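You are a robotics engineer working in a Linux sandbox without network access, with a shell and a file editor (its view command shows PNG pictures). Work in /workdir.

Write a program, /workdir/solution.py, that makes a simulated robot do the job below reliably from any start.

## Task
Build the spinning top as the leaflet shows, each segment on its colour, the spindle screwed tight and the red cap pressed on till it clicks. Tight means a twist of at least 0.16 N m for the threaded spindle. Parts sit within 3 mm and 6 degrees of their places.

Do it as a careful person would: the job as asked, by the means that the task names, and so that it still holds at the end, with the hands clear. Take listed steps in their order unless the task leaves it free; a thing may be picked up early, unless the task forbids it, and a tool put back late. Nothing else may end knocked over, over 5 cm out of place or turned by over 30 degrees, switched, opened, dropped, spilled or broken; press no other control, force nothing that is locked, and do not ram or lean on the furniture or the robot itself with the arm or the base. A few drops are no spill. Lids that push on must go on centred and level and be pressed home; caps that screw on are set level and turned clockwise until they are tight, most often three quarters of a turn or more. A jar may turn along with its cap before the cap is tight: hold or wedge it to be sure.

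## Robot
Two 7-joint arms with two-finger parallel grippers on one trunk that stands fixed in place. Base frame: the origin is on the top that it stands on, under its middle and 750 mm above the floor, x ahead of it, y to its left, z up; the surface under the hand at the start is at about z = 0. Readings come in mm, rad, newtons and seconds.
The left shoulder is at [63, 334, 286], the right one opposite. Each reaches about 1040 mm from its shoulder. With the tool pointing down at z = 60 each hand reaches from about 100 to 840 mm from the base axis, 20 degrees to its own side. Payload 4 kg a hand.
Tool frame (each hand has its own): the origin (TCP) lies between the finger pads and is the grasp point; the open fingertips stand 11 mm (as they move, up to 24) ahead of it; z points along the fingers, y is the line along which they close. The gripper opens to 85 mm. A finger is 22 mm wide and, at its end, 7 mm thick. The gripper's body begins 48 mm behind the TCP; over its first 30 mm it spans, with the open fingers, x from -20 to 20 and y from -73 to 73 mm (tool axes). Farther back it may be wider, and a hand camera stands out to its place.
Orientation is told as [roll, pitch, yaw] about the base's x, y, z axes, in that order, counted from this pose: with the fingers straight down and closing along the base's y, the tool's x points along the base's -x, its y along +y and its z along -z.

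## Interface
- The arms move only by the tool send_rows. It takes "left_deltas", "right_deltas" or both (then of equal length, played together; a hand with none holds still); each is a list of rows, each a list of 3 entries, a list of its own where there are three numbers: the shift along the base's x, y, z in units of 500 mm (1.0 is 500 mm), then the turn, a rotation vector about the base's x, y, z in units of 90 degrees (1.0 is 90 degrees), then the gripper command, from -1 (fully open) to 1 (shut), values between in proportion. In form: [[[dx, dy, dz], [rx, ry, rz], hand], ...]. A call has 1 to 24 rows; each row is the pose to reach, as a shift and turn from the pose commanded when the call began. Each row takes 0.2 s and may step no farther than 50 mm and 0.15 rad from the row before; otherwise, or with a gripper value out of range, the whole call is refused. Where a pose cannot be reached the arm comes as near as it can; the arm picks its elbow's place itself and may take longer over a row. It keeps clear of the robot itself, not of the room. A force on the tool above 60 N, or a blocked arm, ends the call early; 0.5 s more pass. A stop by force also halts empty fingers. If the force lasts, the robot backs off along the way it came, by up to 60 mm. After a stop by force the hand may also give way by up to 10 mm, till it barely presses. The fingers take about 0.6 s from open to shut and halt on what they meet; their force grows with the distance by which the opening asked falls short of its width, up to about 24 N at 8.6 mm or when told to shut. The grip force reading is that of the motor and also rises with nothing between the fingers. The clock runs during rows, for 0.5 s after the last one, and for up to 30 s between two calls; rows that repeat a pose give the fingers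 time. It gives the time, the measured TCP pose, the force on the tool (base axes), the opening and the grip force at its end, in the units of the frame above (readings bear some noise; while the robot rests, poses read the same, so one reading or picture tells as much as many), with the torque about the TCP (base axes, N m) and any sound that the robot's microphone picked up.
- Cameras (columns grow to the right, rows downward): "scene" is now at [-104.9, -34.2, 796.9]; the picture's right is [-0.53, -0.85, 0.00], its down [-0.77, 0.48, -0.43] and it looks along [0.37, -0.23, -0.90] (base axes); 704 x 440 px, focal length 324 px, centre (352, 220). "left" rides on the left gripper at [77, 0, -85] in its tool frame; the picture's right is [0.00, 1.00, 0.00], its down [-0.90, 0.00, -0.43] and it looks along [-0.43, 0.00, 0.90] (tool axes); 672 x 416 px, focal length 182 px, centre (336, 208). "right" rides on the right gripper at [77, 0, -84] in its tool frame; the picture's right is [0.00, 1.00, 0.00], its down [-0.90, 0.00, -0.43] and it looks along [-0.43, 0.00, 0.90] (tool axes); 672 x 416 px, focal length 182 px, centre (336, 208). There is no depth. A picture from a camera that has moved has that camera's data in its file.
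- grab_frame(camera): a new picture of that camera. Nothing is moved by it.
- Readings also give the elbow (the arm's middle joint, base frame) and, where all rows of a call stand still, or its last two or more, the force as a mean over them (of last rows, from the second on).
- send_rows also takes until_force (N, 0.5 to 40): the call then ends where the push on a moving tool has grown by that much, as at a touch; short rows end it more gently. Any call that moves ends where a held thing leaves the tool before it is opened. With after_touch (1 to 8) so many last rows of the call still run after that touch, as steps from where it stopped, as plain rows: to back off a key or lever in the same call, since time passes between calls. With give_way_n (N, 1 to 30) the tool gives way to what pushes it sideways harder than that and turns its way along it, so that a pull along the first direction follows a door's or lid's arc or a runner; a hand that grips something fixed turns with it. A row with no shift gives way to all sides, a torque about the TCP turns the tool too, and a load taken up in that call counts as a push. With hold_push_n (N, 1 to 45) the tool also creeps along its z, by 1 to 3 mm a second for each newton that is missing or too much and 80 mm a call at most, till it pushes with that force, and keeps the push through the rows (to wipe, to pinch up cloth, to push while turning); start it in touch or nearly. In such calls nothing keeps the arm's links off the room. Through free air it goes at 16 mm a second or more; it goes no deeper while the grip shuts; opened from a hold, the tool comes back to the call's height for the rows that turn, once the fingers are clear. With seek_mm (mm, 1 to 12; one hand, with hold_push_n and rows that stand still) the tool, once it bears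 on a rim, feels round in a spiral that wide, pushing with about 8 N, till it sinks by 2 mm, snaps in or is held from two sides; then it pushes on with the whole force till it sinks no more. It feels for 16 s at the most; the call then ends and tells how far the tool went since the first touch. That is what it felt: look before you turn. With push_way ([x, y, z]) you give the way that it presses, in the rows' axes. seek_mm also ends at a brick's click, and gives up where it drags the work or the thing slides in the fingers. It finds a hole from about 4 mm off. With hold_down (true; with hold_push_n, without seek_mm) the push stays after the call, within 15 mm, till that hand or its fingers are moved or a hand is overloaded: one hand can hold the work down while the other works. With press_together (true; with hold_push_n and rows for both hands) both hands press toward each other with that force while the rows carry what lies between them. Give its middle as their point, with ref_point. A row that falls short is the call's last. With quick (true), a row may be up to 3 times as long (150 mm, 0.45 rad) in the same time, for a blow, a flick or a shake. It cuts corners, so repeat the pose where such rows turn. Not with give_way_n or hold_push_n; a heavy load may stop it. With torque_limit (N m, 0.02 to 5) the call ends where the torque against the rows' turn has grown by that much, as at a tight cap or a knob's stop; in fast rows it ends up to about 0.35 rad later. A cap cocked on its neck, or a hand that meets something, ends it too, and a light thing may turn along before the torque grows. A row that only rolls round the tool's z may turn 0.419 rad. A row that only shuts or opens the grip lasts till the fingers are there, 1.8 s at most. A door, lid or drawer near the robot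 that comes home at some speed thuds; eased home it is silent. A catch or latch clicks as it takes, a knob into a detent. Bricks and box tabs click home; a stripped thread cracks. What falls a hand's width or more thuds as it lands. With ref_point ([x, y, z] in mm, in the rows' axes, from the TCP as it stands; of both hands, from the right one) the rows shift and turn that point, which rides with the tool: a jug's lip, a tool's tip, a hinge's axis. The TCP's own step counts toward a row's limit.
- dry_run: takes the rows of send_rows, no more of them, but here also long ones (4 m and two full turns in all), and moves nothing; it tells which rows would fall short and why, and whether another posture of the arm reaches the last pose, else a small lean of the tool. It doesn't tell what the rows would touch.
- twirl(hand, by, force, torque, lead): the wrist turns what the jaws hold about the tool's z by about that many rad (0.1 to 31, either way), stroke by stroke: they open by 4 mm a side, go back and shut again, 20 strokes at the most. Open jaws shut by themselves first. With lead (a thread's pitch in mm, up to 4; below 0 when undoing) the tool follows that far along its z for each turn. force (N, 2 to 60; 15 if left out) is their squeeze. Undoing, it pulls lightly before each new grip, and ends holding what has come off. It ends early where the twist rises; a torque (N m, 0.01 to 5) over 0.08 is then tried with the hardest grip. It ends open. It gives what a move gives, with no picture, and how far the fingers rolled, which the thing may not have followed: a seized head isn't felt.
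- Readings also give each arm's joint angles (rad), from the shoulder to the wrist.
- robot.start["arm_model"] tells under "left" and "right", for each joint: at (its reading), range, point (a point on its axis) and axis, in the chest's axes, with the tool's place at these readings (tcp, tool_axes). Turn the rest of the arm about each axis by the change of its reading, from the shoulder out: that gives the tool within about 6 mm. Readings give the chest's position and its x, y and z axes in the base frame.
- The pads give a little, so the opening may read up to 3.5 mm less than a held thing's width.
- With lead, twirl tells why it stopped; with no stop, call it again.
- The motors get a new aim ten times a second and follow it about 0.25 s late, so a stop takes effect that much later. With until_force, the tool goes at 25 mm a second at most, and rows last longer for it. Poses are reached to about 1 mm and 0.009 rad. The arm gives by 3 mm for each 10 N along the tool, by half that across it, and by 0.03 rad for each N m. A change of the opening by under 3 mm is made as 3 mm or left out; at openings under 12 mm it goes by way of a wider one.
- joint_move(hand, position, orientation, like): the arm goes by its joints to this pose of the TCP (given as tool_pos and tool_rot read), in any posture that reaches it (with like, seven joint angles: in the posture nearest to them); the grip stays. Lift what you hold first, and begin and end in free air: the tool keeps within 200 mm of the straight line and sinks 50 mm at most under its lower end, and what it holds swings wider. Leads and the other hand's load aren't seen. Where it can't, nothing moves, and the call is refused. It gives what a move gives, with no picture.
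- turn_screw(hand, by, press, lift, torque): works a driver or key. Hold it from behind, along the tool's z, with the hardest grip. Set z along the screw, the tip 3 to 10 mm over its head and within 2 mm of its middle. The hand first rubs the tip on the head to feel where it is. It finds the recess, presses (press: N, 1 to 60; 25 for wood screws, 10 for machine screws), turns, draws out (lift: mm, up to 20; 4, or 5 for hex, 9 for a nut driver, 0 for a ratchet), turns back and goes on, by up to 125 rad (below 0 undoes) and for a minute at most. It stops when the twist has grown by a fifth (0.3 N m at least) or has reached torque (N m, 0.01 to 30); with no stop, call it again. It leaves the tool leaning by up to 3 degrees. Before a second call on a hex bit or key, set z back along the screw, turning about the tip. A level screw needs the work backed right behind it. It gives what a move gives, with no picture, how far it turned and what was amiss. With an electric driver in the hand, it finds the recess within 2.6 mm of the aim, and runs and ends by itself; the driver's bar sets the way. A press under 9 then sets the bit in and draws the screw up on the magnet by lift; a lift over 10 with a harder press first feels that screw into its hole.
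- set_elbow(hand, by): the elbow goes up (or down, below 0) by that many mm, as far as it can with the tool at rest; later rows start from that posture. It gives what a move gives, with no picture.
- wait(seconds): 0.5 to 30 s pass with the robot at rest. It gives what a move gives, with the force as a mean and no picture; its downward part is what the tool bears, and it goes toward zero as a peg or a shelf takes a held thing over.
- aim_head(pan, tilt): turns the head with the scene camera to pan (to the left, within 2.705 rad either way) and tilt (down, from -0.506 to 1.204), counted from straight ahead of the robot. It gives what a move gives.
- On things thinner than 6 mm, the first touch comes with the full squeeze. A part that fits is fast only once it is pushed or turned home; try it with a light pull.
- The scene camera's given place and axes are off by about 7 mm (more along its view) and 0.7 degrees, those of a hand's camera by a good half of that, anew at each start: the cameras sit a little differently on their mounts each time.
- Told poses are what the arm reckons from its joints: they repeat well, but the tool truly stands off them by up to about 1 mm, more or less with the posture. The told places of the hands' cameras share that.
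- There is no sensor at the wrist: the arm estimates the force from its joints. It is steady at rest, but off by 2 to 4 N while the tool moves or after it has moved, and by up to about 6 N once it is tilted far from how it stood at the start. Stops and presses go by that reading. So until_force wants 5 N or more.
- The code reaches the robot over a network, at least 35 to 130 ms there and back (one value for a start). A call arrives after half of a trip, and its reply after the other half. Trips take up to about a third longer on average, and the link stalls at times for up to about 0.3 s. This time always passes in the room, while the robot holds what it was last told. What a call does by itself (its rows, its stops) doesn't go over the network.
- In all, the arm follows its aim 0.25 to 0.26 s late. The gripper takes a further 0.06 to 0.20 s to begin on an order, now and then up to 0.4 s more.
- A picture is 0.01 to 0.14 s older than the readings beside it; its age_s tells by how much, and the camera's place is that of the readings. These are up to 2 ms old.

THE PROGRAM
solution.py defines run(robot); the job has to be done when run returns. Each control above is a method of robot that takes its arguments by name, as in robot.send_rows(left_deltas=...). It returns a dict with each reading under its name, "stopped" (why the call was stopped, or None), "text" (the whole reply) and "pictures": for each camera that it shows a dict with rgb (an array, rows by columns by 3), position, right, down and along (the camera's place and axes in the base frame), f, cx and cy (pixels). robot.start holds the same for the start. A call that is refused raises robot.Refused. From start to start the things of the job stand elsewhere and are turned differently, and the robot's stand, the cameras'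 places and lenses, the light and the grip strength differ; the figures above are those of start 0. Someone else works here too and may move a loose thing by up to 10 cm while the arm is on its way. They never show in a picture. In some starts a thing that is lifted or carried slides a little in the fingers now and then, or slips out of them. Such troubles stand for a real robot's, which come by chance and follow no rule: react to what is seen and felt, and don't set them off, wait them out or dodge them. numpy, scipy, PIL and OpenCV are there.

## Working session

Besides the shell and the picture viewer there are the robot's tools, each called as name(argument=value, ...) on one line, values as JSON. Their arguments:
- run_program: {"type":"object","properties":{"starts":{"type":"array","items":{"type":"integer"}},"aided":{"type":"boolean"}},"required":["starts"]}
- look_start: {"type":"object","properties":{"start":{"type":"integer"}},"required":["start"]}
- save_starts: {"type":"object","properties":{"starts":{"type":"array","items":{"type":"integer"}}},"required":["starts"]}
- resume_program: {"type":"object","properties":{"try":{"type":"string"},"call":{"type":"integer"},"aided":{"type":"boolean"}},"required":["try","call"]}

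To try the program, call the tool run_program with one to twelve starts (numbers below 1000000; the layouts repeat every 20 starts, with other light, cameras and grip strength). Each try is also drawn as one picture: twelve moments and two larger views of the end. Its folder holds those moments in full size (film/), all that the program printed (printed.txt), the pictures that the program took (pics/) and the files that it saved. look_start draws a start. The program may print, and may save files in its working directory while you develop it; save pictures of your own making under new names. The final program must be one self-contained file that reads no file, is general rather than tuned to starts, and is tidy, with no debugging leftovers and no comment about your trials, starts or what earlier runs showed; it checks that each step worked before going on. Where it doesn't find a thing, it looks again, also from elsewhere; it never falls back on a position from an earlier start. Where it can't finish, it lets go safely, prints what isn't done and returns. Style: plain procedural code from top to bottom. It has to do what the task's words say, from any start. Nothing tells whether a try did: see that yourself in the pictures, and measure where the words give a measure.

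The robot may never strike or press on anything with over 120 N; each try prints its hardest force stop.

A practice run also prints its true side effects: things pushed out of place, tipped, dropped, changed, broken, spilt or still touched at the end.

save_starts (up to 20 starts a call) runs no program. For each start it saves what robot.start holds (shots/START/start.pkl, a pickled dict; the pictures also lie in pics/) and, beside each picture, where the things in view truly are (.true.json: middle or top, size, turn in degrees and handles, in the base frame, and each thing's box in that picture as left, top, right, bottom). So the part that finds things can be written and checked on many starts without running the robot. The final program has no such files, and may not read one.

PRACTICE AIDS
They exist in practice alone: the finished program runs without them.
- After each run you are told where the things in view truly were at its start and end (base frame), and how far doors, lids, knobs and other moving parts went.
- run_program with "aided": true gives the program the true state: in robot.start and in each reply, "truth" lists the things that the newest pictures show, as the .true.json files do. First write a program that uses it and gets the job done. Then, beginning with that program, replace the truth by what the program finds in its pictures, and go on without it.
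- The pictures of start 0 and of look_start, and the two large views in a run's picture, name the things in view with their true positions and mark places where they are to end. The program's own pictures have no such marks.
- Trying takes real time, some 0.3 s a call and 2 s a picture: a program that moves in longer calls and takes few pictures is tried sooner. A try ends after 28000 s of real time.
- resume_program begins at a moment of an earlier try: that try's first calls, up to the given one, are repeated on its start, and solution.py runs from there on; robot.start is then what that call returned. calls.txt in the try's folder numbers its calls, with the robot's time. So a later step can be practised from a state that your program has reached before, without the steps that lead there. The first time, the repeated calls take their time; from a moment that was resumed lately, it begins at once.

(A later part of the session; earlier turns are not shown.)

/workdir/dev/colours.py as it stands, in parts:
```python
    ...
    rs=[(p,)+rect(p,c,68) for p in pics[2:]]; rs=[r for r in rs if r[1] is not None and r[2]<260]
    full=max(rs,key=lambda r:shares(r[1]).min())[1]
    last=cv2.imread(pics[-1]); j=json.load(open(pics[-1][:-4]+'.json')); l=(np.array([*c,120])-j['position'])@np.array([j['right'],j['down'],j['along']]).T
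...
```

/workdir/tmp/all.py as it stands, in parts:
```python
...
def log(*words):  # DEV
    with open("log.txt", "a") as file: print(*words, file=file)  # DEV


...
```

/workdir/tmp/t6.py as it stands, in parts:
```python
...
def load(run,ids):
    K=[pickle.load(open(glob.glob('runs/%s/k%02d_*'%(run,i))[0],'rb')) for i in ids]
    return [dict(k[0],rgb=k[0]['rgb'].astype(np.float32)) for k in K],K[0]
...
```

View /workdir/tmp/c411.png

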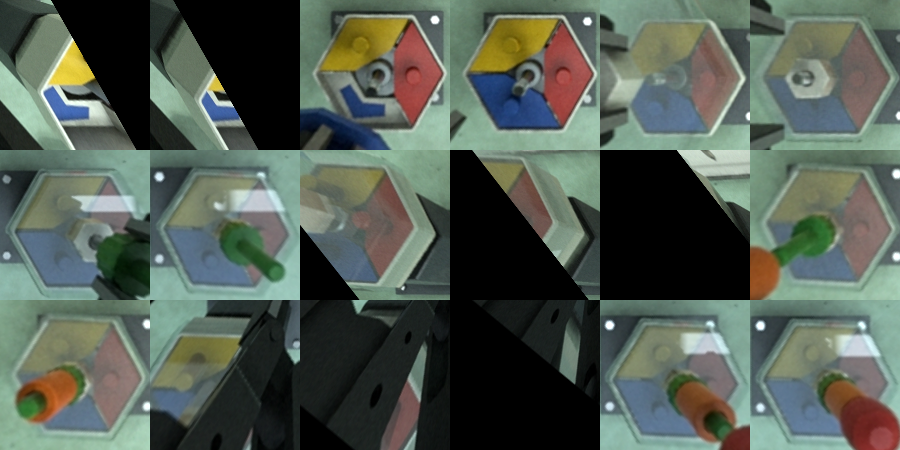

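run_program(starts=[412,413,414,415,416,417,418,419,520,521,522,523])

```text
start 412: the program ran to its end; ended at 724 s after 364 calls; force stops 0; side effects: none; picture: runs/047_start412/film.png
truly, at the start (base frame, mm): ballast weight middle [371.0, 123.0, 13.0], turned 5.0 degrees; colour segment middle [382.0, 285.0, 10.0], turned 71.0 degrees; colour segment middle [377.0, 429.0, 10.0], turned 58.0 degrees; colour segment middle [193.0, 297.0, 10.0], turned 15.0 degrees; dome lid middle [287.0, -141.0, 18.0], turned -93.0 degrees; grip sleeve middle [200.0, -281.0, 19.0], turned -117.0 degrees; threaded spindle middle [368.0, -357.0, 10.0], turned 134.0 degrees; end cap middle [288.0, -258.0, 11.0], turned 106.0 degrees; leaflet middle [576.0, -9.0, 133.0], turned -101.0 degrees; spinning top body middle [293.0, 10.0, 62.0], turned -90.0 degrees
truly, at the end (base frame, mm): ballast weight middle [294.0, 11.0, 68.0], turned -115.0 degrees; colour segment middle [294.0, -20.0, 74.0], turned -90.0 degrees; colour segment middle [319.0, 26.0, 74.0], turned 30.0 degrees; colour segment middle [267.0, 26.0, 74.0], turned 150.0 degrees; dome lid middle [293.0, 10.0, 86.0], turned 29.0 degrees; grip sleeve middle [293.0, 10.0, 139.0], turned -141.0 degrees; threaded spindle middle [293.0, 10.0, 137.0], turned 178.0 degrees; end cap middle [293.0, 10.0, 172.0], turned -136.0 degrees; wafer cone middle [387.0, -732.0, 49.0], turned -90.0 degrees; wafer rim middle [277.0, -715.0, 9.0], turned -98.0 degrees; wafer cone middle [387.0, -800.0, 49.0], turned -90.0 degrees
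The top is built.

start 413: the program ran to its end; ended at 1199 s after 663 calls; force stops 0; side effects: none; picture: runs/047_start413/film.png
truly, at the start (base frame, mm): ballast weight middle [322.0, 76.0, 13.0], turned 96.0 degrees; colour segment middle [390.0, 188.0, 10.0], turned 90.0 degrees; colour segment middle [113.0, 105.0, 10.0], turned -98.0 degrees; colour segment middle [140.0, -26.0, 10.0], turned -62.0 degrees; dome lid middle [289.0, -425.0, 18.0], turned -101.0 degrees; grip sleeve middle [97.0, -402.0, 19.0], turned 154.0 degrees; threaded spindle middle [131.0, -240.0, 10.0], turned -123.0 degrees; end cap middle [259.0, -282.0, 11.0], turned 29.0 degrees; leaflet middle [533.0, -141.0, 133.0], turned -91.0 degrees; spinning top body middle [293.0, -90.0, 62.0], turned -90.0 degrees
truly, at the end (base frame, mm): ballast weight middle [292.0, -90.0, 69.0], turned -146.0 degrees; colour segment middle [292.0, -120.0, 75.0], turned -92.0 degrees; colour segment middle [320.0, -77.0, 74.0], turned 28.0 degrees; colour segment middle [267.0, -73.0, 75.0], turned 148.0 degrees; dome lid middle [293.0, -90.0, 86.0], turned 88.0 degrees; grip sleeve middle [293.0, -89.0, 139.0], turned 26.0 degrees; threaded spindle middle [293.0, -90.0, 137.0], turned 23.0 degrees; end cap middle [293.0, -90.0, 172.0], turned -101.0 degrees
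Setback: the red slipped out of the fingers
Setback: the cap slipped out of the fingers
The top is built.

start 414: the program ran to its end; ended at 732 s after 365 calls; force stops 0; side effects: none; picture: runs/047_start414/film.png
truly, at the start (base frame, mm): ballast weight middle [315.0, 250.0, 13.0], turned -173.0 degrees; colour segment middle [190.0, 302.0, 10.0], turned 157.0 degrees; colour segment middle [343.0, 453.0, 10.0], turned 35.0 degrees; colour segment middle [388.0, 136.0, 10.0], turned 10.0 degrees; dome lid middle [312.0, -82.0, 18.0], turned -42.0 degrees; grip sleeve middle [188.0, 156.0, 19.0], turned 143.0 degrees; threaded spindle middle [180.0, -176.0, 10.0], turned 131.0 degrees; end cap middle [491.0, -169.0, 11.0], turned 142.0 degrees; spinning top body middle [293.0, 110.0, 62.0], turned -90.0 degrees; leaflet middle [565.0, 154.0, 133.0], turned -95.0 degrees
truly, at the end (base frame, mm): ballast weight middle [293.0, 110.0, 69.0], turned -74.0 degrees; colour segment middle [292.0, 81.0, 75.0], turned -92.0 degrees; colour segment middle [320.0, 124.0, 75.0], turned 28.0 degrees; colour segment middle [268.0, 126.0, 75.0], turned 148.0 degrees; dome lid middle [293.0, 110.0, 86.0], turned 88.0 degrees; grip sleeve middle [293.0, 110.0, 139.0], turned 27.0 degrees; threaded spindle middle [293.0, 110.0, 137.0], turned 118.0 degrees; end cap middle [293.0, 110.0, 172.0], turned -44.0 degrees; wafer cone middle [387.0, -632.0, 49.0], turned -90.0 degrees; wafer rim middle [277.0, -615.0, 9.0], turned -98.0 degrees; wafer cone middle [387.0, -700.0, 49.0], turned -90.0 degrees; wooden cone stand middle [387.0, -700.0, 33.0], turned -90.0 degrees; wafer cone middle [387.0, -768.0, 49.0], turned -90.0 degrees
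The top is built.

start 415: the program ran to its end; ended at 749 s after 378 calls; force stops 0; side effects: none; picture: runs/047_start415/film.png
truly, at the start (base frame, mm): ballast weight middle [359.0, 59.0, 13.0], turned 103.0 degrees; colour segment middle [371.0, 471.0, 10.0], turned 124.0 degrees; colour segment middle [169.0, 303.0, 10.0], turned -129.0 degrees; dome lid middle [146.0, -6.0, 18.0], turned -12.0 degrees; grip sleeve middle [248.0, -218.0, 19.0], turned -96.0 degrees; threaded spindle middle [255.0, 88.0, 10.0], turned -129.0 degrees; end cap middle [333.0, -186.0, 11.0], turned -56.0 degrees; spinning top body middle [293.0, 210.0, 62.0], turned -90.0 degrees; leaflet middle [558.0, 178.0, 133.0], turned -83.0 degrees
truly, at the end (base frame, mm): ballast weight middle [294.0, 210.0, 68.0], turned -21.0 degrees; colour segment middle [293.0, 180.0, 74.0], turned -92.0 degrees; colour segment middle [320.0, 224.0, 74.0], turned 28.0 degrees; colour segment middle [268.0, 226.0, 75.0], turned 148.0 degrees; dome lid middle [293.0, 210.0, 86.0], turned 88.0 degrees; grip sleeve middle [294.0, 210.0, 139.0], turned 54.0 degrees; threaded spindle middle [293.0, 210.0, 137.0], turned 12.0 degrees; end cap middle [293.0, 210.0, 172.0], turned 94.0 degrees; wafer cone middle [387.0, -532.0, 49.0], turned -90.0 degrees; wafer cone middle [387.0, -600.0, 49.0], turned -90.0 degrees; wafer cone middle [387.0, -668.0, 49.0], turned -90.0 degrees; wafer rim middle [277.0, -515.0, 9.0], turned -98.0 degrees; wooden cone stand middle [387.0, -600.0, 33.0], turned -90.0 degrees
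The top is built.

start 416: the program ran to its end; ended at 772 s after 404 calls; force stops 0; side effects: none; picture: runs/047_start416/film.png
truly, at the start (base frame, mm): ballast weight middle [190.0, 384.0, 13.0], turned 61.0 degrees; colour segment middle [172.0, 236.0, 10.0], turned -43.0 degrees; colour segment middle [526.0, 326.0, 10.0], turned -74.0 degrees; colour segment middle [370.0, 227.0, 10.0], turned 163.0 degrees; dome lid middle [376.0, -400.0, 18.0], turned -57.0 degrees; grip sleeve middle [187.0, -154.0, 19.0], turned 176.0 degrees; threaded spindle middle [292.0, -206.0, 10.0], turned -54.0 degrees; end cap middle [222.0, -211.0, 11.0], turned -95.0 degrees; leaflet middle [568.0, -18.0, 133.0], turned -93.0 degrees; spinning top body middle [293.0, 10.0, 62.0], turned -90.0 degrees
truly, at the end (base frame, mm): ballast weight middle [293.0, 10.0, 68.0], turned -91.0 degrees; colour segment middle [292.0, -20.0, 74.0], turned -91.0 degrees; colour segment middle [319.0, 24.0, 74.0], turned 29.0 degrees; colour segment middle [267.0, 25.0, 74.0], turned 149.0 degrees; dome lid middle [293.0, 10.0, 86.0], turned 29.0 degrees; grip sleeve middle [293.0, 9.0, 139.0], turned -168.0 degrees; threaded spindle middle [293.0, 10.0, 137.0], turned 54.0 degrees; end cap middle [293.0, 10.0, 172.0], turned 22.0 degrees; wafer cone middle [387.0, -732.0, 49.0], turned -90.0 degrees; wafer rim middle [277.0, -715.0, 9.0], turned -98.0 degrees; wafer cone middle [387.0, -800.0, 49.0], turned -90.0 degrees
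The top is built.

start 417: the program ran to its end; ended at 771 s after 403 calls; force stops 0; side effects: none; picture: runs/047_start417/film.png
truly, at the start (base frame, mm): ballast weight middle [297.0, 347.0, 13.0], turned 32.0 degrees; colour segment middle [111.0, 153.0, 10.0], turned 112.0 degrees; colour segment middle [319.0, 503.0, 10.0], turned -92.0 degrees; colour segment middle [238.0, 228.0, 10.0], turned 10.0 degrees; dome lid middle [190.0, -192.0, 18.0], turned -36.0 degrees; grip sleeve middle [305.0, -123.0, 19.0], turned -91.0 degrees; threaded spindle middle [352.0, -248.0, 10.0], turned -16.0 degrees; end cap middle [134.0, -18.0, 11.0], turned -16.0 degrees; leaflet middle [530.0, 92.0, 133.0], turned -71.0 degrees; spinning top body middle [293.0, 110.0, 62.0], turned -90.0 degrees
truly, at the end (base frame, mm): ballast weight middle [293.0, 110.0, 68.0], turned 136.0 degrees; colour segment middle [292.0, 81.0, 74.0], turned -90.0 degrees; colour segment middle [319.0, 125.0, 74.0], turned 28.0 degrees; colour segment middle [267.0, 126.0, 74.0], turned 149.0 degrees; dome lid middle [293.0, 110.0, 86.0], turned 29.0 degrees; grip sleeve middle [294.0, 110.0, 139.0], turned 40.0 degrees; threaded spindle middle [293.0, 110.0, 137.0], turned 59.0 degrees; end cap middle [293.0, 110.0, 172.0], turned -16.0 degrees; wafer cone middle [387.0, -632.0, 49.0], turned -90.0 degrees; wafer rim middle [277.0, -615.0, 9.0], turned -98.0 degrees; wafer cone middle [387.0, -700.0, 49.0], turned -90.0 degrees; wooden cone stand middle [387.0, -700.0, 33.0], turned -90.0 degrees; wafer cone middle [387.0, -768.0, 49.0], turned -90.0 degrees
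The top is built.

start 418: the program ran to its end; ended at 708 s after 359 calls; force stops 0; side effects: none; picture: runs/047_start418/film.png
truly, at the start (base frame, mm): ballast weight middle [224.0, 96.0, 13.0], turned -137.0 degrees; colour segment middle [177.0, 192.0, 10.0], turned 2.0 degrees; colour segment middle [396.0, 231.0, 10.0], turned 136.0 degrees; colour segment middle [351.0, 123.0, 10.0], turned 155.0 degrees; dome lid middle [71.0, -166.0, 18.0], turned -28.0 degrees; grip sleeve middle [279.0, -157.0, 19.0], turned 70.0 degrees; threaded spindle middle [482.0, -400.0, 10.0], turned -33.0 degrees; end cap middle [333.0, -313.0, 11.0], turned 137.0 degrees; leaflet middle [553.0, 54.0, 133.0], turned -91.0 degrees; spinning top body middle [293.0, -40.0, 62.0], turned -90.0 degrees
truly, at the end (base frame, mm): ballast weight middle [294.0, -40.0, 68.0], turned 84.0 degrees; colour segment middle [293.0, -70.0, 74.0], turned -91.0 degrees; colour segment middle [320.0, -26.0, 74.0], turned 29.0 degrees; colour segment middle [268.0, -25.0, 74.0], turned 149.0 degrees; dome lid middle [293.0, -40.0, 86.0], turned 149.0 degrees; grip sleeve middle [293.0, -40.0, 139.0], turned 115.0 degrees; threaded spindle middle [293.0, -40.0, 137.0], turned 42.0 degrees; end cap middle [293.0, -40.0, 172.0], turned -97.0 degrees; wafer cone middle [387.0, -782.0, 49.0], turned -90.0 degrees; wafer rim middle [277.0, -765.0, 9.0], turned -98.0 degrees
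The top is built.

start 419: the program ran to its end; ended at 819 s after 429 calls; force stops 0; side effects: none; picture: runs/047_start419/film.png
truly, at the start (base frame, mm): ballast weight middle [370.0, -145.0, 13.0], turned 52.0 degrees; colour segment middle [449.0, 408.0, 10.0], turned 111.0 degrees; colour segment middle [402.0, 24.0, 10.0], turned 179.0 degrees; colour segment middle [303.0, 168.0, 10.0], turned 94.0 degrees; dome lid middle [61.0, -114.0, 18.0], turned 177.0 degrees; grip sleeve middle [275.0, -411.0, 19.0], turned -20.0 degrees; threaded spindle middle [242.0, -111.0, 10.0], turned 161.0 degrees; end cap middle [159.0, -254.0, 11.0], turned 65.0 degrees; leaflet middle [536.0, 99.0, 133.0], turned -91.0 degrees; spinning top body middle [293.0, 10.0, 62.0], turned -90.0 degrees
truly, at the end (base frame, mm): ballast weight middle [293.0, 10.0, 68.0], turned -62.0 degrees; colour segment middle [293.0, -20.0, 74.0], turned -90.0 degrees; colour segment middle [319.0, 24.0, 74.0], turned 30.0 degrees; colour segment middle [267.0, 25.0, 74.0], turned 149.0 degrees; dome lid middle [293.0, 10.0, 86.0], turned -91.0 degrees; grip sleeve middle [293.0, 9.0, 139.0], turned -153.0 degrees; threaded spindle middle [293.0, 10.0, 137.0], turned 43.0 degrees; end cap middle [293.0, 10.0, 172.0], turned 8.0 degrees; wafer cone middle [387.0, -732.0, 49.0], turned -90.0 degrees; wafer rim middle [277.0, -715.0, 9.0], turned -98.0 degrees; wafer cone middle [387.0, -800.0, 49.0], turned -90.0 degrees
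The top is built.

start 520: the program ran to its end; ended at 800 s after 445 calls; force stops 0; side effects: none; picture: runs/047_start520/film.png
truly, at the start (base frame, mm): ballast weight middle [348.0, -49.0, 13.0], turned 8.0 degrees; colour segment middle [109.0, 35.0, 10.0], turned 129.0 degrees; colour segment middle [283.0, 63.0, 10.0], turned 38.0 degrees; colour segment middle [93.0, -158.0, 10.0], turned 132.0 degrees; dome lid middle [347.0, -358.0, 18.0], turned 121.0 degrees; grip sleeve middle [179.0, -634.0, 19.0], turned -9.0 degrees; threaded spindle middle [487.0, -425.0, 10.0], turned -148.0 degrees; end cap middle [239.0, -639.0, 11.0], turned 13.0 degrees; leaflet middle [550.0, -91.0, 133.0], turned -88.0 degrees; spinning top body middle [293.0, -190.0, 62.0], turned -90.0 degrees
truly, at the end (base frame, mm): ballast weight middle [293.0, -189.0, 69.0], turned 77.0 degrees; colour segment middle [292.0, -220.0, 75.0], turned -92.0 degrees; colour segment middle [319.0, -176.0, 74.0], turned 28.0 degrees; colour segment middle [268.0, -174.0, 75.0], turned 148.0 degrees; dome lid middle [293.0, -190.0, 86.0], turned -92.0 degrees; grip sleeve middle [293.0, -190.0, 139.0], turned 34.0 degrees; threaded spindle middle [293.0, -190.0, 137.0], turned -84.0 degrees; end cap middle [293.0, -190.0, 172.0], turned 1.0 degrees
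Setback: the cap is not where it was seen
The top is built.

start 521: the program ran to its end; ended at 776 s after 410 calls; force stops 0; side effects: none; picture: runs/047_start521/film.png
truly, at the start (base frame, mm): ballast weight middle [259.0, 285.0, 13.0], turned -94.0 degrees; colour segment middle [343.0, 124.0, 10.0], turned 68.0 degrees; colour segment middle [353.0, 206.0, 10.0], turned 100.0 degrees; colour segment middle [79.0, 75.0, 10.0], turned 80.0 degrees; dome lid middle [249.0, -194.0, 18.0], turned -48.0 degrees; grip sleeve middle [186.0, 37.0, 19.0], turned -27.0 degrees; threaded spindle middle [419.0, -372.0, 10.0], turned -29.0 degrees; end cap middle [186.0, -395.0, 11.0], turned -60.0 degrees; leaflet middle [550.0, -47.0, 133.0], turned -85.0 degrees; spinning top body middle [293.0, -40.0, 62.0], turned -90.0 degrees
truly, at the end (base frame, mm): ballast weight middle [294.0, -40.0, 69.0], turned -7.0 degrees; colour segment middle [292.0, -70.0, 75.0], turned -92.0 degrees; colour segment middle [319.0, -26.0, 75.0], turned 28.0 degrees; colour segment middle [268.0, -24.0, 75.0], turned 148.0 degrees; dome lid middle [293.0, -40.0, 86.0], turned 88.0 degrees; grip sleeve middle [293.0, -39.0, 139.0], turned -158.0 degrees; threaded spindle middle [293.0, -40.0, 137.0], turned 61.0 degrees; end cap middle [293.0, -40.0, 172.0], turned 51.0 degrees; wafer cone middle [387.0, -782.0, 49.0], turned -90.0 degrees; wafer rim middle [277.0, -765.0, 9.0], turned -98.0 degrees
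The top is built.

start 522: the program ran to its end; ended at 815 s after 435 calls; force stops 0; side effects: none; picture: runs/047_start522/film.png
truly, at the start (base frame, mm): ballast weight middle [387.0, 185.0, 13.0], turned -157.0 degrees; colour segment middle [422.0, 286.0, 10.0], turned 49.0 degrees; colour segment middle [185.0, 347.0, 10.0], turned -138.0 degrees; colour segment middle [62.0, 122.0, 10.0], turned -140.0 degrees; dome lid middle [338.0, -146.0, 18.0], turned -53.0 degrees; grip sleeve middle [284.0, 114.0, 19.0], turned 18.0 degrees; threaded spindle middle [106.0, -106.0, 10.0], turned 26.0 degrees; end cap middle [366.0, -344.0, 11.0], turned 107.0 degrees; leaflet middle [537.0, -25.0, 133.0], turned -90.0 degrees; spinning top body middle [293.0, 10.0, 62.0], turned -90.0 degrees
truly, at the end (base frame, mm): ballast weight middle [293.0, 10.0, 68.0], turned -53.0 degrees; colour segment middle [292.0, -20.0, 74.0], turned -91.0 degrees; colour segment middle [319.0, 24.0, 74.0], turned 29.0 degrees; colour segment middle [268.0, 25.0, 74.0], turned 149.0 degrees; dome lid middle [293.0, 10.0, 86.0], turned 89.0 degrees; grip sleeve middle [294.0, 10.0, 139.0], turned 4.0 degrees; threaded spindle middle [293.0, 10.0, 137.0], turned -68.0 degrees; end cap middle [293.0, 10.0, 172.0], turned -42.0 degrees; wafer cone middle [387.0, -732.0, 49.0], turned -90.0 degrees; wafer rim middle [277.0, -715.0, 9.0], turned -98.0 degrees; wafer cone middle [387.0, -800.0, 49.0], turned -90.0 degrees
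Setback: the blue slipped out of the fingers
The top is built.

start 523: the program ran to its end; ended at 811 s after 427 calls; force stops 0; side effects: none; picture: runs/047_start523/film.png
truly, at the start (base frame, mm): ballast weight middle [324.0, 330.0, 13.0], turned -86.0 degrees; colour segment middle [137.0, 472.0, 10.0], turned 44.0 degrees; colour segment middle [187.0, 141.0, 10.0], turned 20.0 degrees; colour segment middle [315.0, 244.0, 10.0], turned -23.0 degrees; dome lid middle [306.0, -64.0, 18.0], turned -68.0 degrees; grip sleeve middle [237.0, -177.0, 19.0], turned -92.0 degrees; threaded spindle middle [180.0, -20.0, 10.0], turned -165.0 degrees; end cap middle [171.0, -276.0, 11.0], turned 59.0 degrees; spinning top body middle [293.0, 110.0, 62.0], turned -90.0 degrees; leaflet middle [574.0, 147.0, 133.0], turned -86.0 degrees
truly, at the end (base frame, mm): ballast weight middle [293.0, 110.0, 68.0], turned -41.0 degrees; colour segment middle [293.0, 80.0, 74.0], turned -90.0 degrees; colour segment middle [319.0, 124.0, 74.0], turned 30.0 degrees; colour segment middle [267.0, 124.0, 74.0], turned 149.0 degrees; dome lid middle [293.0, 110.0, 86.0], turned -150.0 degrees; grip sleeve middle [293.0, 109.0, 139.0], turned 46.0 degrees; threaded spindle middle [293.0, 110.0, 137.0], turned 38.0 degrees; end cap middle [293.0, 110.0, 172.0], turned 27.0 degrees; wafer cone middle [387.0, -632.0, 49.0], turned -90.0 degrees; wafer rim middle [277.0, -615.0, 9.0], turned -98.0 degrees; wafer cone middle [387.0, -700.0, 49.0], turned -90.0 degrees; wooden cone stand middle [387.0, -700.0, 33.0], turned -90.0 degrees; wafer cone middle [387.0, -768.0, 49.0], turned -90.0 degrees
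The top is built.
```

```bash
cd /workdir && sed -i 's/full=max(rs,key=lambda r:shares(r\[1\]).min())\[1\]/full=max(rs[len(rs)\/\/3:],key=lambda r:shares(r[1]).min())[1]/' dev/colours.py && BODIES='{12:(293,10),13:(293,-90),14:(293,110),15:(293,210),16:(293,10),17:(293,110),18:(293,-40),19:(293,10)}' python3 dev/colours.py 047; grep -h "twirl" runs/045_start2/log.txt runs/045_start7/log.txt | cut -c1-330
```

```text
    > twirl [('fingers rolled', 16.755), ('strokes', 6)] 1644.9
  twirl 0.08 None 16.8 [293.3    9.8  137.2   -1.58  -0.01] [0.152, 0.845, -1.299, 1.901, 0.894, 1.141, 2.925] [(-143.0, 141.0), (-90.0, 62.0)]
    > twirl [('fingers rolled', 16.755), ('strokes', 6)] 1720.4
  twirl 0.08 None 16.8 [292.7   10.1  134.9   -1.58  -0.01] [0.176, 0.798, -1.239, 1.92, 0.874, 1.087, 2.932] [(-23.0, 138.0), (-92.0, 63.0)]
    > twirl [('fingers rolled', 4.328), ('strokes', 4)] 1760.1
  twirl 0.08 the twist at the wrist rose to the torque asked for 4.3 [293.    10.   133.7    1.28  -0.01] [0.719, 0.457, -0.309, 1.925, 0.202, 0.791, 0.723] [(82.0, 137.0), (-90.0, 62.0)]
    > twirl [('fingers rolled', 0.035), ('strokes', 2)] 1775.5
  twirl 0.25 the twist at the wrist rose to the torque asked for 0.0 [292.5   10.4  133.5   -3.87  -0.  ] [0.902, 0.433, -0.038, 1.936, 0.01, 0.775, -0.215] [(72.0, 137.0), (-90.0, 62.0)]
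    > twirl [('fingers rolled', 0.035), ('strokes', 2)] 1788.7
  twirl 0.25 the twist at the wrist rose to the torque asked for 0.0 [293.2   10.   133.1   -3.84   0.  ] [0.909, 0.433, -0.035, 1.937, 0.016, 0.77, -0.253] [(65.0, 138.0), (-93.0, 63.0)]
    > twirl [('fingers rolled', 16.93), ('strokes', 6)] 1522.7
  twirl 0.08 None 16.9 [243.5   59.6  137.    -2.01  -0.01] [0.059, 0.941, -1.566, 2.121, 1.018, 1.246, 3.06] [(-89.0, 141.0), (-90.0, 62.0)]
    > twirl [('fingers rolled', 16.93), ('strokes', 6)] 1600.7
  twirl 0.08 None 16.9 [242.9   59.6  133.5   -2.01  -0.01] [0.068, 0.923, -1.545, 2.131, 1.023, 1.22, 3.061] [(26.0, 138.0), (-90.0, 62.0)]
    > twirl [('fingers rolled', 3.735), ('strokes', 3)] 1632.6
  twirl 0.08 the twist at the wrist rose to the torque asked for 3.7 [242.2   59.8  133.    -0.74  -0.  ] [0.232, 0.52, -1.019, 2.128, 0.621, 0.826, 2.241] [(149.0, 137.0), (-90.0, 62.0)]
    > twirl [('fingers rolled', 0.175), ('strokes', 2)] 1652.2
  twirl 0.25 the twist at the wrist rose to the torque asked for 0.2 [242.6  60.1 133.7  -4.3   0. ] [0.731, 0.326, -0.304, 2.145, 0.155, 0.688, 0.021] [(132.0, 138.0), (-94.0, 63.0)]
    > twirl [('fingers rolled', 0.279), ('strokes', 2)] 1667.1
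  twirl 0.25 the twist at the wrist rose to the torque asked for 0.3 [242.9   59.8  132.    -4.28   0.01] [0.731, 0.33, -0.302, 2.149, 0.157, 0.679, -0.002] [(130.0, 138.0), (-93.0, 63.0)]
```

View /workdir/tmp/colours_047.png

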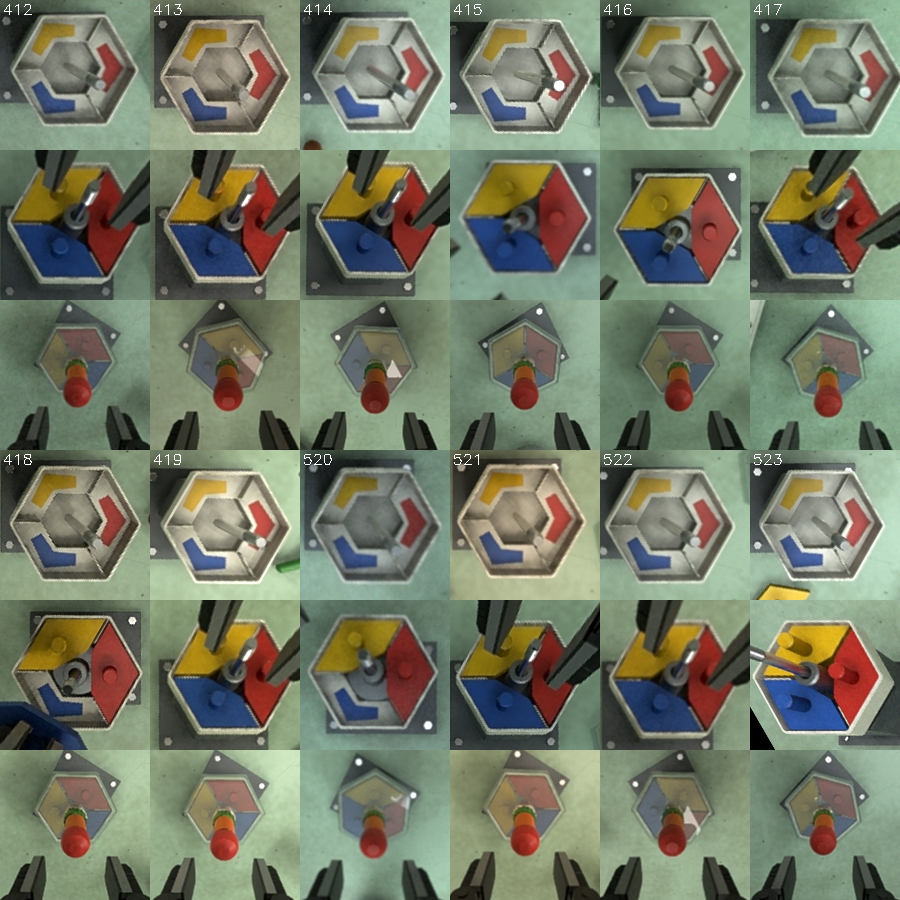

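```bash
cd /workdir && cat > dev/tight.py <<'EOF'
import glob,re,collections
rows=collections.defaultdict(list)
for f in sorted(glob.glob('runs/0[2-9]*/log.txt')):
    s=int(f.split('start')[1].split('/')[0]); seq=[]; grip=None
    for l in open(f):
        if l.startswith('  gripped'): grip=l.split()[2]
        m=re.match(r'  twirl ([\d.]+) (.*?) (-?[\d.]+) \[.*\[\((-?[\d.]+), [\d.]+\), \((-?[\d.]+), [\d.]+\)\]',l)
        if m: seq.append('%s%s:%d'%(m[1][1:4],'*' if 'torque' in m[2] else '',(float(m[4])-float(m[5]))%360)); g=grip
    if seq: rows[s%20].append((f.split('/')[1],g,seq))
for k in sorted(rows):
    print('layout',k)
    for r in rows[k]: print('   ',r[0],r[1],' '.join(r[2]))
EOF
python3 dev/tight.py | cut -c1-150 | head -170
```

```text
layout 0
    033_start200 23.1 .08:184 .08:335 .08*:30 .25*:15 .25*:13
    037_start0 23.2 .08:33 .08:323 .08:117 .08*:169 .25*:155 .25*:155
    045_start0 24.0 .08:111 .08:173 .08:325 .08*:15 .25*:359 .25*:359
layout 1
    033_start201 22.1 .08:288 .08:40 .08*:164 .25*:156 .25*:154
    044_start1 27.0 .08:203 .08:321 .08*:84 .25*:67 .25*:66
layout 2
    033_start202 42.4 .08:283 .08:51 .08*:152 .25*:140 .25*:132
    041_start2 40.9 .08:176 .08:297 .08*:41 .25*:33 .25*:27
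    045_start2 40.8 .08:307 .08:69 .08*:172 .25*:162 .25*:158
layout 3
    033_start203 22.1 .08:296 .08:76 .08*:146 .25*:136 .25*:134
layout 5
    037_start5 22.7 .08:108 .08:248 .08*:315 .25*:308 .25*:307
    044_start5 22.5 .08:141 .08:279 .08*:349 .25*:338 .25*:337
layout 6
    037_start6 23.5 .08:265 .08:39 .08*:119 .25*:105 .25*:103
layout 7
    037_start7 24.9 .08:273 .08:64 .08*:111 .25*:101 .25*:100
    045_start7 25.6 .08:1 .08:116 .08*:239 .25*:226 .25*:223
layout 9
    036_start309 38.6 .08:301 .08:65 .08*:170 .25*:162 .25*:154
layout 10
    045_start10 26.7 .08:107 .08:222 .08*:343 .25*:330 .25*:327
layout 11
    044_start11 20.6 .08:207 .08:346 .08*:55 .25:47 .23*:46 .23:46 .21*:45
layout 12
    033_start212 29.0 .08:164 .08:298 .08*:24 .25*:18 .25*:13
layout 13
    033_start213 28.8 .08:255 .08:8 .08*:133 .25*:122 .25*:119
    044_start13 22.9 .08:323 .08:105 .08*:178 .25*:164 .25*:161
layout 14
    033_start214 24.4 .08:299 .08:80 .08*:149 .25*:139 .25*:139
    044_start14 28.9 .08:340 .08:120 .08*:191 .25*:178 .25*:172
layout 15
    033_start215 30.8 .08:277 .08:66 .08*:114 .25*:106 .25*:100
layout 16
    033_start216 22.0 .08:289 .08:52 .08*:154 .25*:147 .25*:146
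    044_start16 35.1 .08:316 .08:83 .08*:187 .25*:167 .25*:165
layout 17
    033_start217 29.9 .08:317 .08:98 .08*:167 .25*:156 .25*:152
    044_start17 31.3 .08:54 .08:196 .08*:259 .25*:246 .25*:244
layout 18
    033_start218 31.8 .08:269 .08:20 .08*:149 .25*:137 .25*:129
    045_start18 23.8 .08:272 .08:24 .08*:154 .25*:141 .25*:139
layout 19
    033_start219 43.9 .08:277 .08:37 .08*:140 .25*:132 .25*:129
    045_start19 25.7 .08:107 .08:230 .08*:332 .25*:324 .25*:322
```

```bash
cd /workdir && for d in runs/046_* runs/047_*; do echo $d $(grep twirl $d/calls.txt | awk '{printf "%s ", $1}'); done; grep -n -A4 -B3 twirl runs/047_start523/calls.txt | tail -30; grep -n "tight\|torque" dev/*.py | head -20
```

```text
runs/046_start400 410 415 420 422 425
runs/046_start401 275 280 285 289 291
runs/046_start402 291 296 301 303 305
runs/046_start403 409 414 419 423 425
runs/046_start404 314 319 325 327 329
runs/046_start405 297 304 310 312 315
runs/046_start406 310 314 316 323 326
runs/046_start407 563 569 575 578 580
runs/046_start408 323 327 331 333 335
runs/046_start409 313 318 323 326 329
runs/046_start410 308 310 313 315 317 322 325
runs/046_start411 389 396 401 404 406
runs/047_start412 276 281 286 291 293
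runs/047_start413 401 407 412 415 417
runs/047_start414 277 282 288 290 292
runs/047_start415 298 302 307 309 311
runs/047_start416 316 321 326 330 332
runs/047_start417 315 322 328 330 334
runs/047_start418 275 280 285 288 290
runs/047_start419 311 317 322 324 329
runs/047_start520 304 310 316 318 321
runs/047_start521 284 290 297 301 303
runs/047_start522 347 353 358 362 367
runs/047_start523 333 338 346 349 352
330-330 484.6 s send_rows
331-331 485.4 s send_rows
332-332 487.0 s send_rows
333:333 551.7 s twirl
334-334 554.7 s send_rows
335-335 556.5 s set_elbow
336-336 559.5 s send_rows
337-337 562.5 s send_rows
338:338 626.4 s twirl
339-339 629.4 s send_rows
340-340 631.2 s set_elbow
341-341 634.2 s send_rows
342-342 637.1 s send_rows
343-343 638.9 s set_elbow
344-344 639.7 s send_rows
345-345 640.5 s send_rows
346:346 669.6 s twirl
347-347 672.0 s send_rows
348-348 672.8 s send_rows
349:349 685.3 s twirl
350-350 686.7 s send_rows
351-351 687.5 s send_rows
352:352 699.2 s twirl
353-353 700.8 s send_rows
354-354 700.9 s grab_frame
355-355 701.0 s dry_run
356-356 704.4 s send_rows
dev/base.py:11:    r=S['r']; print(tag,h,'t',r['clock'],r[h+'_tool_pos'],r[h+'_tool_rot'],'F',r[h+'_force'],'T',r[h+'_wrist_torque'],'w',r[h+'_grip_width'],r[h+'_gripper_force'],'q',r[h+'_joint angles'],'stop',r['stopped'])
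dev/exp_tw.py:12:    r=robot.twirl(hand=HAND,by=31.0,force=20.0,torque=0.08,lead=1.25); show("down",r)
dev/exp_tw.py:15:        r=back(r); r=rows([[Z,Z,1.0]]); t0=r[HAND+"_wrist_torque"][2]; w0=r[HAND+"_grip_width"]
dev/exp_tw.py:17:        t1=r[HAND+"_wrist_torque"][2]; w=r[HAND+"_grip_width"]; t1b=robot.wait(seconds=0.5)[HAND+"_wrist_torque"][2]
dev/exp_tw.py:18:        r=rows([[Z,Z,0.1]]); t2=r[HAND+"_wrist_torque"][2]
dev/exp_tw2.py:12:    r=robot.twirl(hand=HAND,by=31.0,force=20.0,torque=0.08,lead=1.25); show("down",r)
dev/exp_tw2.py:14:        r=back(r); r=robot.twirl(hand=HAND,by=by,force=float(f),torque=tq,lead=1.25); show("by %.1f f %d tq %.2f"%(by,f,tq),r)
dev/tight.py:8:        if m: seq.append('%s%s:%d'%(m[1][1:4],'*' if 'torque' in m[2] else '',(float(m[4])-float(m[5]))%360)); g=grip
```

```bash
cd /workdir && cat > dev/probe_tight.py <<'EOF'
import json
import numpy as np
Z = [0, 0, 0]
def run(robot):
    r = robot.start
    hand = min(("left", "right"), key=lambda h: r[h + "_tool_pos"][2])
    def rows(rs): return robot.send_rows(**{hand + "_deltas": rs})
    def turn(deg, grip=1.0):
        n = int(np.ceil(abs(deg) / 5))
        return rows([[Z, [0, 0, deg * (i + 1) / n / 90], grip] for i in range(n)])
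    def rel():
        t = robot.grab_frame(camera=hand)["truth"]
        y = lambda n: [k["yaw"] for k in t if n in k["name"]]
        body = y("body") or [np.nan]
        return (y("spindle")[0] - body[0]), body[0]
    wrapd = lambda a: (a + 180) % 360 - 180
    final, _ = rel()
    zero = [turn(d, 0.1)[hand + "_wrist_torque"][2] for d in (20, 1, -1, 1, -1, 1, -1, 1, -1, 1, -1)]
    r = rows([[Z, Z, 1.0]])
    print("grip", r[hand + "_gripper_force"], "q7", r[hand + "_joint angles"][6], "open torque", np.round(np.mean(zero), 3), np.round(np.std(zero), 3))
    out = []
    for cycle in range(3):
        for k in range(14):
            r = turn(3); a, b = rel() if k % 2 or k < 6 else (np.nan, np.nan)
            out.append((cycle, 1, r[hand + "_wrist_torque"][2], float(np.degrees(r[hand + "_tool_rot"][2])), wrapd(a - final), b))
            if wrapd(a - final) > 26: break
        for k in range(26):
            r = turn(-2); a, b = rel()
            out.append((cycle, -1, r[hand + "_wrist_torque"][2], float(np.degrees(r[hand + "_tool_rot"][2])), wrapd(a - final), b))
            if wrapd(a - final) < -1: break
    json.dump({"zero": zero, "out": out}, open("tight.json", "w"))
EOF
cp dev/probe_tight.py solution.py
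```

```text
(no output)
```

resume_program(try="047_start523", call=352, aided=true)

```text
start 523: the program ran to its end; ended at 808 s after 217 calls; force stops 0; side effects: spin spindle is still touched; picture: runs/048_start523/film.png
truly, at the start (base frame, mm): ballast weight middle [324.0, 330.0, 13.0], turned -86.0 degrees; colour segment middle [137.0, 472.0, 10.0], turned 44.0 degrees; colour segment middle [187.0, 141.0, 10.0], turned 20.0 degrees; colour segment middle [315.0, 244.0, 10.0], turned -23.0 degrees; dome lid middle [306.0, -64.0, 18.0], turned -68.0 degrees; grip sleeve middle [237.0, -177.0, 19.0], turned -92.0 degrees; threaded spindle middle [180.0, -20.0, 10.0], turned -165.0 degrees; end cap middle [171.0, -276.0, 11.0], turned 59.0 degrees; spinning top body middle [293.0, 110.0, 62.0], turned -90.0 degrees; leaflet middle [574.0, 147.0, 133.0], turned -86.0 degrees
truly, at the end (base frame, mm): ballast weight middle [293.0, 110.0, 69.0], turned -47.0 degrees; colour segment middle [290.0, 80.0, 75.0], turned -96.0 degrees; colour segment middle [321.0, 122.0, 75.0], turned 24.0 degrees; colour segment middle [269.0, 127.0, 75.0], turned 143.0 degrees; dome lid middle [293.0, 110.0, 87.0], turned -156.0 degrees; grip sleeve middle [237.0, -177.0, 19.0], turned -92.0 degrees; threaded spindle middle [293.0, 110.0, 138.0], turned 30.0 degrees; end cap middle [171.0, -276.0, 11.0], turned 59.0 degrees; spinning top body middle [293.0, 110.0, 63.0], turned -96.0 degrees; leaflet middle [574.0, 147.0, 133.0], turned -86.0 degrees
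grip 44.4 q7 0.29 open torque 0.064 0.073
```

```bash
cd /workdir && cp tmp/final_ctx11a.py solution.py && python3 - <<'EOF'
import json,numpy as np
d=json.load(open('runs/048_start523/tight.json'))
print(np.round(d['zero'],2))
for o in d['out']: print(o[0],o[1],'%.3f'%o[2],'%.1f'%o[3],o[4],o[5], end=' | ')
EOF
```

```text
[ 0.03 -0.02 -0.01 -0.08  0.1   0.07  0.09  0.15  0.11  0.17  0.09]
0 1 -0.200 -90.3 1.0 -89.0 | 0 1 -0.120 -87.3 0.0 -86.0 | 0 1 -0.050 -84.3 1.0 -86.0 | 0 1 -0.120 -81.3 0.0 -85.0 | 0 1 -0.170 -78.6 1.0 -85.0 | 0 1 -0.230 -75.4 3.0 -85.0 | 0 1 -0.260 -72.7 nan nan | 0 1 -0.020 -69.3 9.0 -85.0 | 0 1 0.060 -66.3 nan nan | 0 1 -0.030 -63.2 15.0 -85.0 | 0 1 -0.100 -60.1 nan nan | 0 1 -0.090 -57.3 21.0 -85.0 | 0 1 0.030 -54.2 nan nan | 0 1 0.000 -51.1 27.0 -85.0 | 0 -1 0.230 -52.7 27.0 -87.0 | 0 -1 0.210 -55.0 27.0 -89.0 | 0 -1 0.190 -56.7 26.0 -90.0 | 0 -1 0.090 -58.6 25.0 -91.0 | 0 -1 0.140 -60.6 24.0 -92.0 | 0 -1 0.180 -62.8 22.0 -92.0 | 0 -1 0.250 -64.8 20.0 -92.0 | 0 -1 0.360 -66.7 18.0 -92.0 | 0 -1 0.420 -68.6 16.0 -92.0 | 0 -1 0.120 -70.6 15.0 -93.0 | 0 -1 0.310 -72.5 14.0 -94.0 | 0 -1 0.310 -74.5 13.0 -95.0 | 0 -1 0.240 -76.4 12.0 -95.0 | 0 -1 0.370 -78.4 10.0 -95.0 | 0 -1 0.390 -80.3 8.0 -95.0 | 0 -1 0.390 -82.2 7.0 -95.0 | 0 -1 0.400 -84.1 6.0 -95.0 | 0 -1 0.330 -86.1 4.0 -95.0 | 0 -1 0.390 -88.2 3.0 -95.0 | 0 -1 0.530 -90.2 2.0 -95.0 | 0 -1 0.550 -92.2 0.0 -95.0 | 0 -1 0.510 -94.2 0.0 -96.0 | 0 -1 0.340 -96.1 -1.0 -96.0 | 0 -1 0.540 -98.1 -2.0 -96.0 | 1 1 -0.010 -96.0 -3.0 -93.0 | 1 1 0.070 -93.1 -2.0 -91.0 | 1 1 0.250 -89.8 -3.0 -87.0 | 1 1 -0.050 -87.3 -3.0 -85.0 | 1 1 -0.040 -84.4 -2.0 -85.0 | 1 1 -0.350 -81.5 -2.0 -85.0 | 1 1 -0.280 -78.5 nan nan | 1 1 -0.170 -75.6 2.0 -85.0 | 1 1 -0.190 -72.5 nan nan | 1 1 -0.170 -69.5 8.0 -85.0 | 1 1 -0.110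 -66.4 nan nan | 1 1 -0.080 -63.2 14.0 -85.0 | 1 1 -0.030 -60.2 nan nan | 1 1 -0.060 -57.1 20.0 -85.0 | 1 -1 0.040 -58.8 20.0 -87.0 | 1 -1 0.090 -60.7 20.0 -88.0 | 1 -1 0.160 -62.9 20.0 -91.0 | 1 -1 0.070 -64.9 20.0 -93.0 | 1 -1 0.090 -66.6 20.0 -94.0 | 1 -1 0.050 -68.8 19.0 -95.0 | 1 -1 0.170 -70.7 17.0 -95.0 | 1 -1 0.190 -72.6 15.0 -95.0 | 1 -1 0.280 -74.4 13.0 -95.0 | 1 -1 0.380 -76.4 11.0 -95.0 | 1 -1 0.290 -78.4 10.0 -95.0 | 1 -1 0.360 -80.3 8.0 -95.0 | 1 -1 0.370 -82.2 7.0 -95.0 | 1 -1 0.400 -84.2 5.0 -95.0 | 1 -1 0.540 -86.2 4.0 -95.0 | 1 -1 0.540 -88.2 3.0 -95.0 | 1 -1 0.410 -90.1 1.0 -95.0 | 1 -1 0.510 -91.9 0.0 -95.0 | 1 -1 0.550 -93.9 0.0 -96.0 | 1 -1 0.610 -96.0 -1.0 -96.0 | 1 -1 0.540 -97.9 -2.0 -96.0 | 2 1 0.090 -96.2 -2.0 -94.0 | 2 1 0.190 -92.9 -2.0 -91.0 | 2 1 0.060 -89.8 -2.0 -88.0 | 2 1 0.100 -87.2 -3.0 -85.0 | 2 1 -0.150 -84.6 -3.0 -85.0 | 2 1 -0.170 -81.5 -2.0 -85.0 | 2 1 -0.210 -78.7 nan nan | 2 1 -0.330 -75.7 2.0 -85.0 | 2 1 -0.300 -72.5 nan nan | 2 1 -0.260 -69.6 8.0 -85.0 | 2 1 -0.240 -66.4 nan nan | 2 1 0.020 -63.4 14.0 -85.0 | 2 1 0.040 -60.2 nan nan | 2 1 -0.080 -57.1 20.0 -85.0 | 2 -1 0.140 -58.7 20.0 -86.0 | 2 -1 0.040 -61.0 20.0 -89.0 | 2 -1 0.000 -62.9 20.0 -91.0 | 2 -1 -0.040 -64.8 20.0 -92.0 | 2 -1 0.030 -66.6 20.0 -94.0 | 2 -1 0.260 -68.6 19.0 -95.0 | 2 -1 0.310 -70.6 17.0 -95.0 | 2 -1 0.380 -72.5 15.0 -95.0 | 2 -1 0.310 -74.5 13.0 -95.0 | 2 -1 0.320 -76.5 11.0 -95.0 | 2 -1 0.350 -78.3 9.0 -95.0 | 2 -1 0.260 -80.4 8.0 -95.0 | 2 -1 0.410 -82.3 7.0 -95.0 | 2 -1 0.530 -84.3 5.0 -95.0 | 2 -1 0.480 -86.4 5.0 -96.0 | 2 -1 0.430 -88.1 4.0 -96.0 | 2 -1 0.340 -90.2 2.0 -96.0 | 2 -1 0.490 -92.2 1.0 -96.0 | 2 -1 0.390 -94.2 0.0 -96.0 | 2 -1 0.440 -96.1 -1.0 -96.0 | 2 -1 0.550 -98.0 -2.0 -96.0 | 
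```

```bash
cd /workdir && cp dev/probe_tight.py solution.py
```

```text
(no output)
```

resume_program(try="046_start410", call=325, aided=true)

```text
start 410: the program ran to its end; ended at 892 s after 193 calls; force stops 0; side effects: spin spindle is still touched; picture: runs/049_start410/film.png
truly, at the start (base frame, mm): ballast weight middle [22.0, 174.0, 13.0], turned 8.0 degrees; colour segment middle [259.0, 217.0, 10.0], turned -3.0 degrees; colour segment middle [132.0, 235.0, 10.0], turned -70.0 degrees; colour segment middle [203.0, 102.0, 10.0], turned -90.0 degrees; dome lid middle [264.0, -422.0, 18.0], turned -169.0 degrees; grip sleeve middle [-68.0, -240.0, 19.0], turned 8.0 degrees; threaded spindle middle [102.0, -126.0, 10.0], turned -97.0 degrees; end cap middle [184.0, -286.0, 11.0], turned 52.0 degrees; leaflet middle [418.0, 40.0, 133.0], turned -96.0 degrees; spinning top body middle [143.0, 10.0, 62.0], turned -90.0 degrees
truly, at the end (base frame, mm): ballast weight middle [143.0, 11.0, 69.0], turned -105.0 degrees; colour segment middle [141.0, -19.0, 75.0], turned -95.0 degrees; colour segment middle [170.0, 23.0, 75.0], turned 25.0 degrees; colour segment middle [119.0, 28.0, 75.0], turned 145.0 degrees; dome lid middle [143.0, 10.0, 87.0], turned 85.0 degrees; grip sleeve middle [-68.0, -240.0, 19.0], turned 8.0 degrees; threaded spindle middle [143.0, 10.0, 138.0], turned -158.0 degrees; end cap middle [184.0, -286.0, 11.0], turned 52.0 degrees; spinning top body middle [143.0, 10.0, 63.0], turned -95.0 degrees; leaflet middle [418.0, 40.0, 133.0], turned -96.0 degrees; wafer cone middle [237.0, -732.0, 49.0], turned -90.0 degrees; wafer cone middle [237.0, -800.0, 49.0], turned -90.0 degrees; wafer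 rim middle [127.0, -715.0, 9.0], turned -98.0 degrees; wooden cone stand middle [237.0, -800.0, 33.0], turned -90.0 degrees
grip 30.7 q7 -2.726 open torque -0.049 0.031
```

resume_program(try="047_start419", call=329, aided=true)

```text
start 419: the program ran to its end; ended at 799 s after 241 calls; force stops 0; side effects: spin spindle is still touched; picture: runs/050_start419/film.png
truly, at the start (base frame, mm): ballast weight middle [370.0, -145.0, 13.0], turned 52.0 degrees; colour segment middle [449.0, 408.0, 10.0], turned 111.0 degrees; colour segment middle [402.0, 24.0, 10.0], turned 179.0 degrees; colour segment middle [303.0, 168.0, 10.0], turned 94.0 degrees; dome lid middle [61.0, -114.0, 18.0], turned 177.0 degrees; grip sleeve middle [275.0, -411.0, 19.0], turned -20.0 degrees; threaded spindle middle [242.0, -111.0, 10.0], turned 161.0 degrees; end cap middle [159.0, -254.0, 11.0], turned 65.0 degrees; leaflet middle [536.0, 99.0, 133.0], turned -91.0 degrees; spinning top body middle [293.0, 10.0, 62.0], turned -90.0 degrees
truly, at the end (base frame, mm): ballast weight middle [293.0, 10.0, 69.0], turned -67.0 degrees; colour segment middle [291.0, -20.0, 75.0], turned -95.0 degrees; colour segment middle [320.0, 22.0, 75.0], turned 25.0 degrees; colour segment middle [269.0, 27.0, 75.0], turned 144.0 degrees; dome lid middle [293.0, 10.0, 87.0], turned -96.0 degrees; grip sleeve middle [275.0, -411.0, 19.0], turned -20.0 degrees; threaded spindle middle [293.0, 10.0, 138.0], turned 39.0 degrees; end cap middle [159.0, -254.0, 11.0], turned 65.0 degrees; spinning top body middle [293.0, 10.0, 63.0], turned -95.0 degrees; leaflet middle [536.0, 99.0, 133.0], turned -91.0 degrees
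grip 25.7 q7 0.229 open torque 0.046 0.037
```

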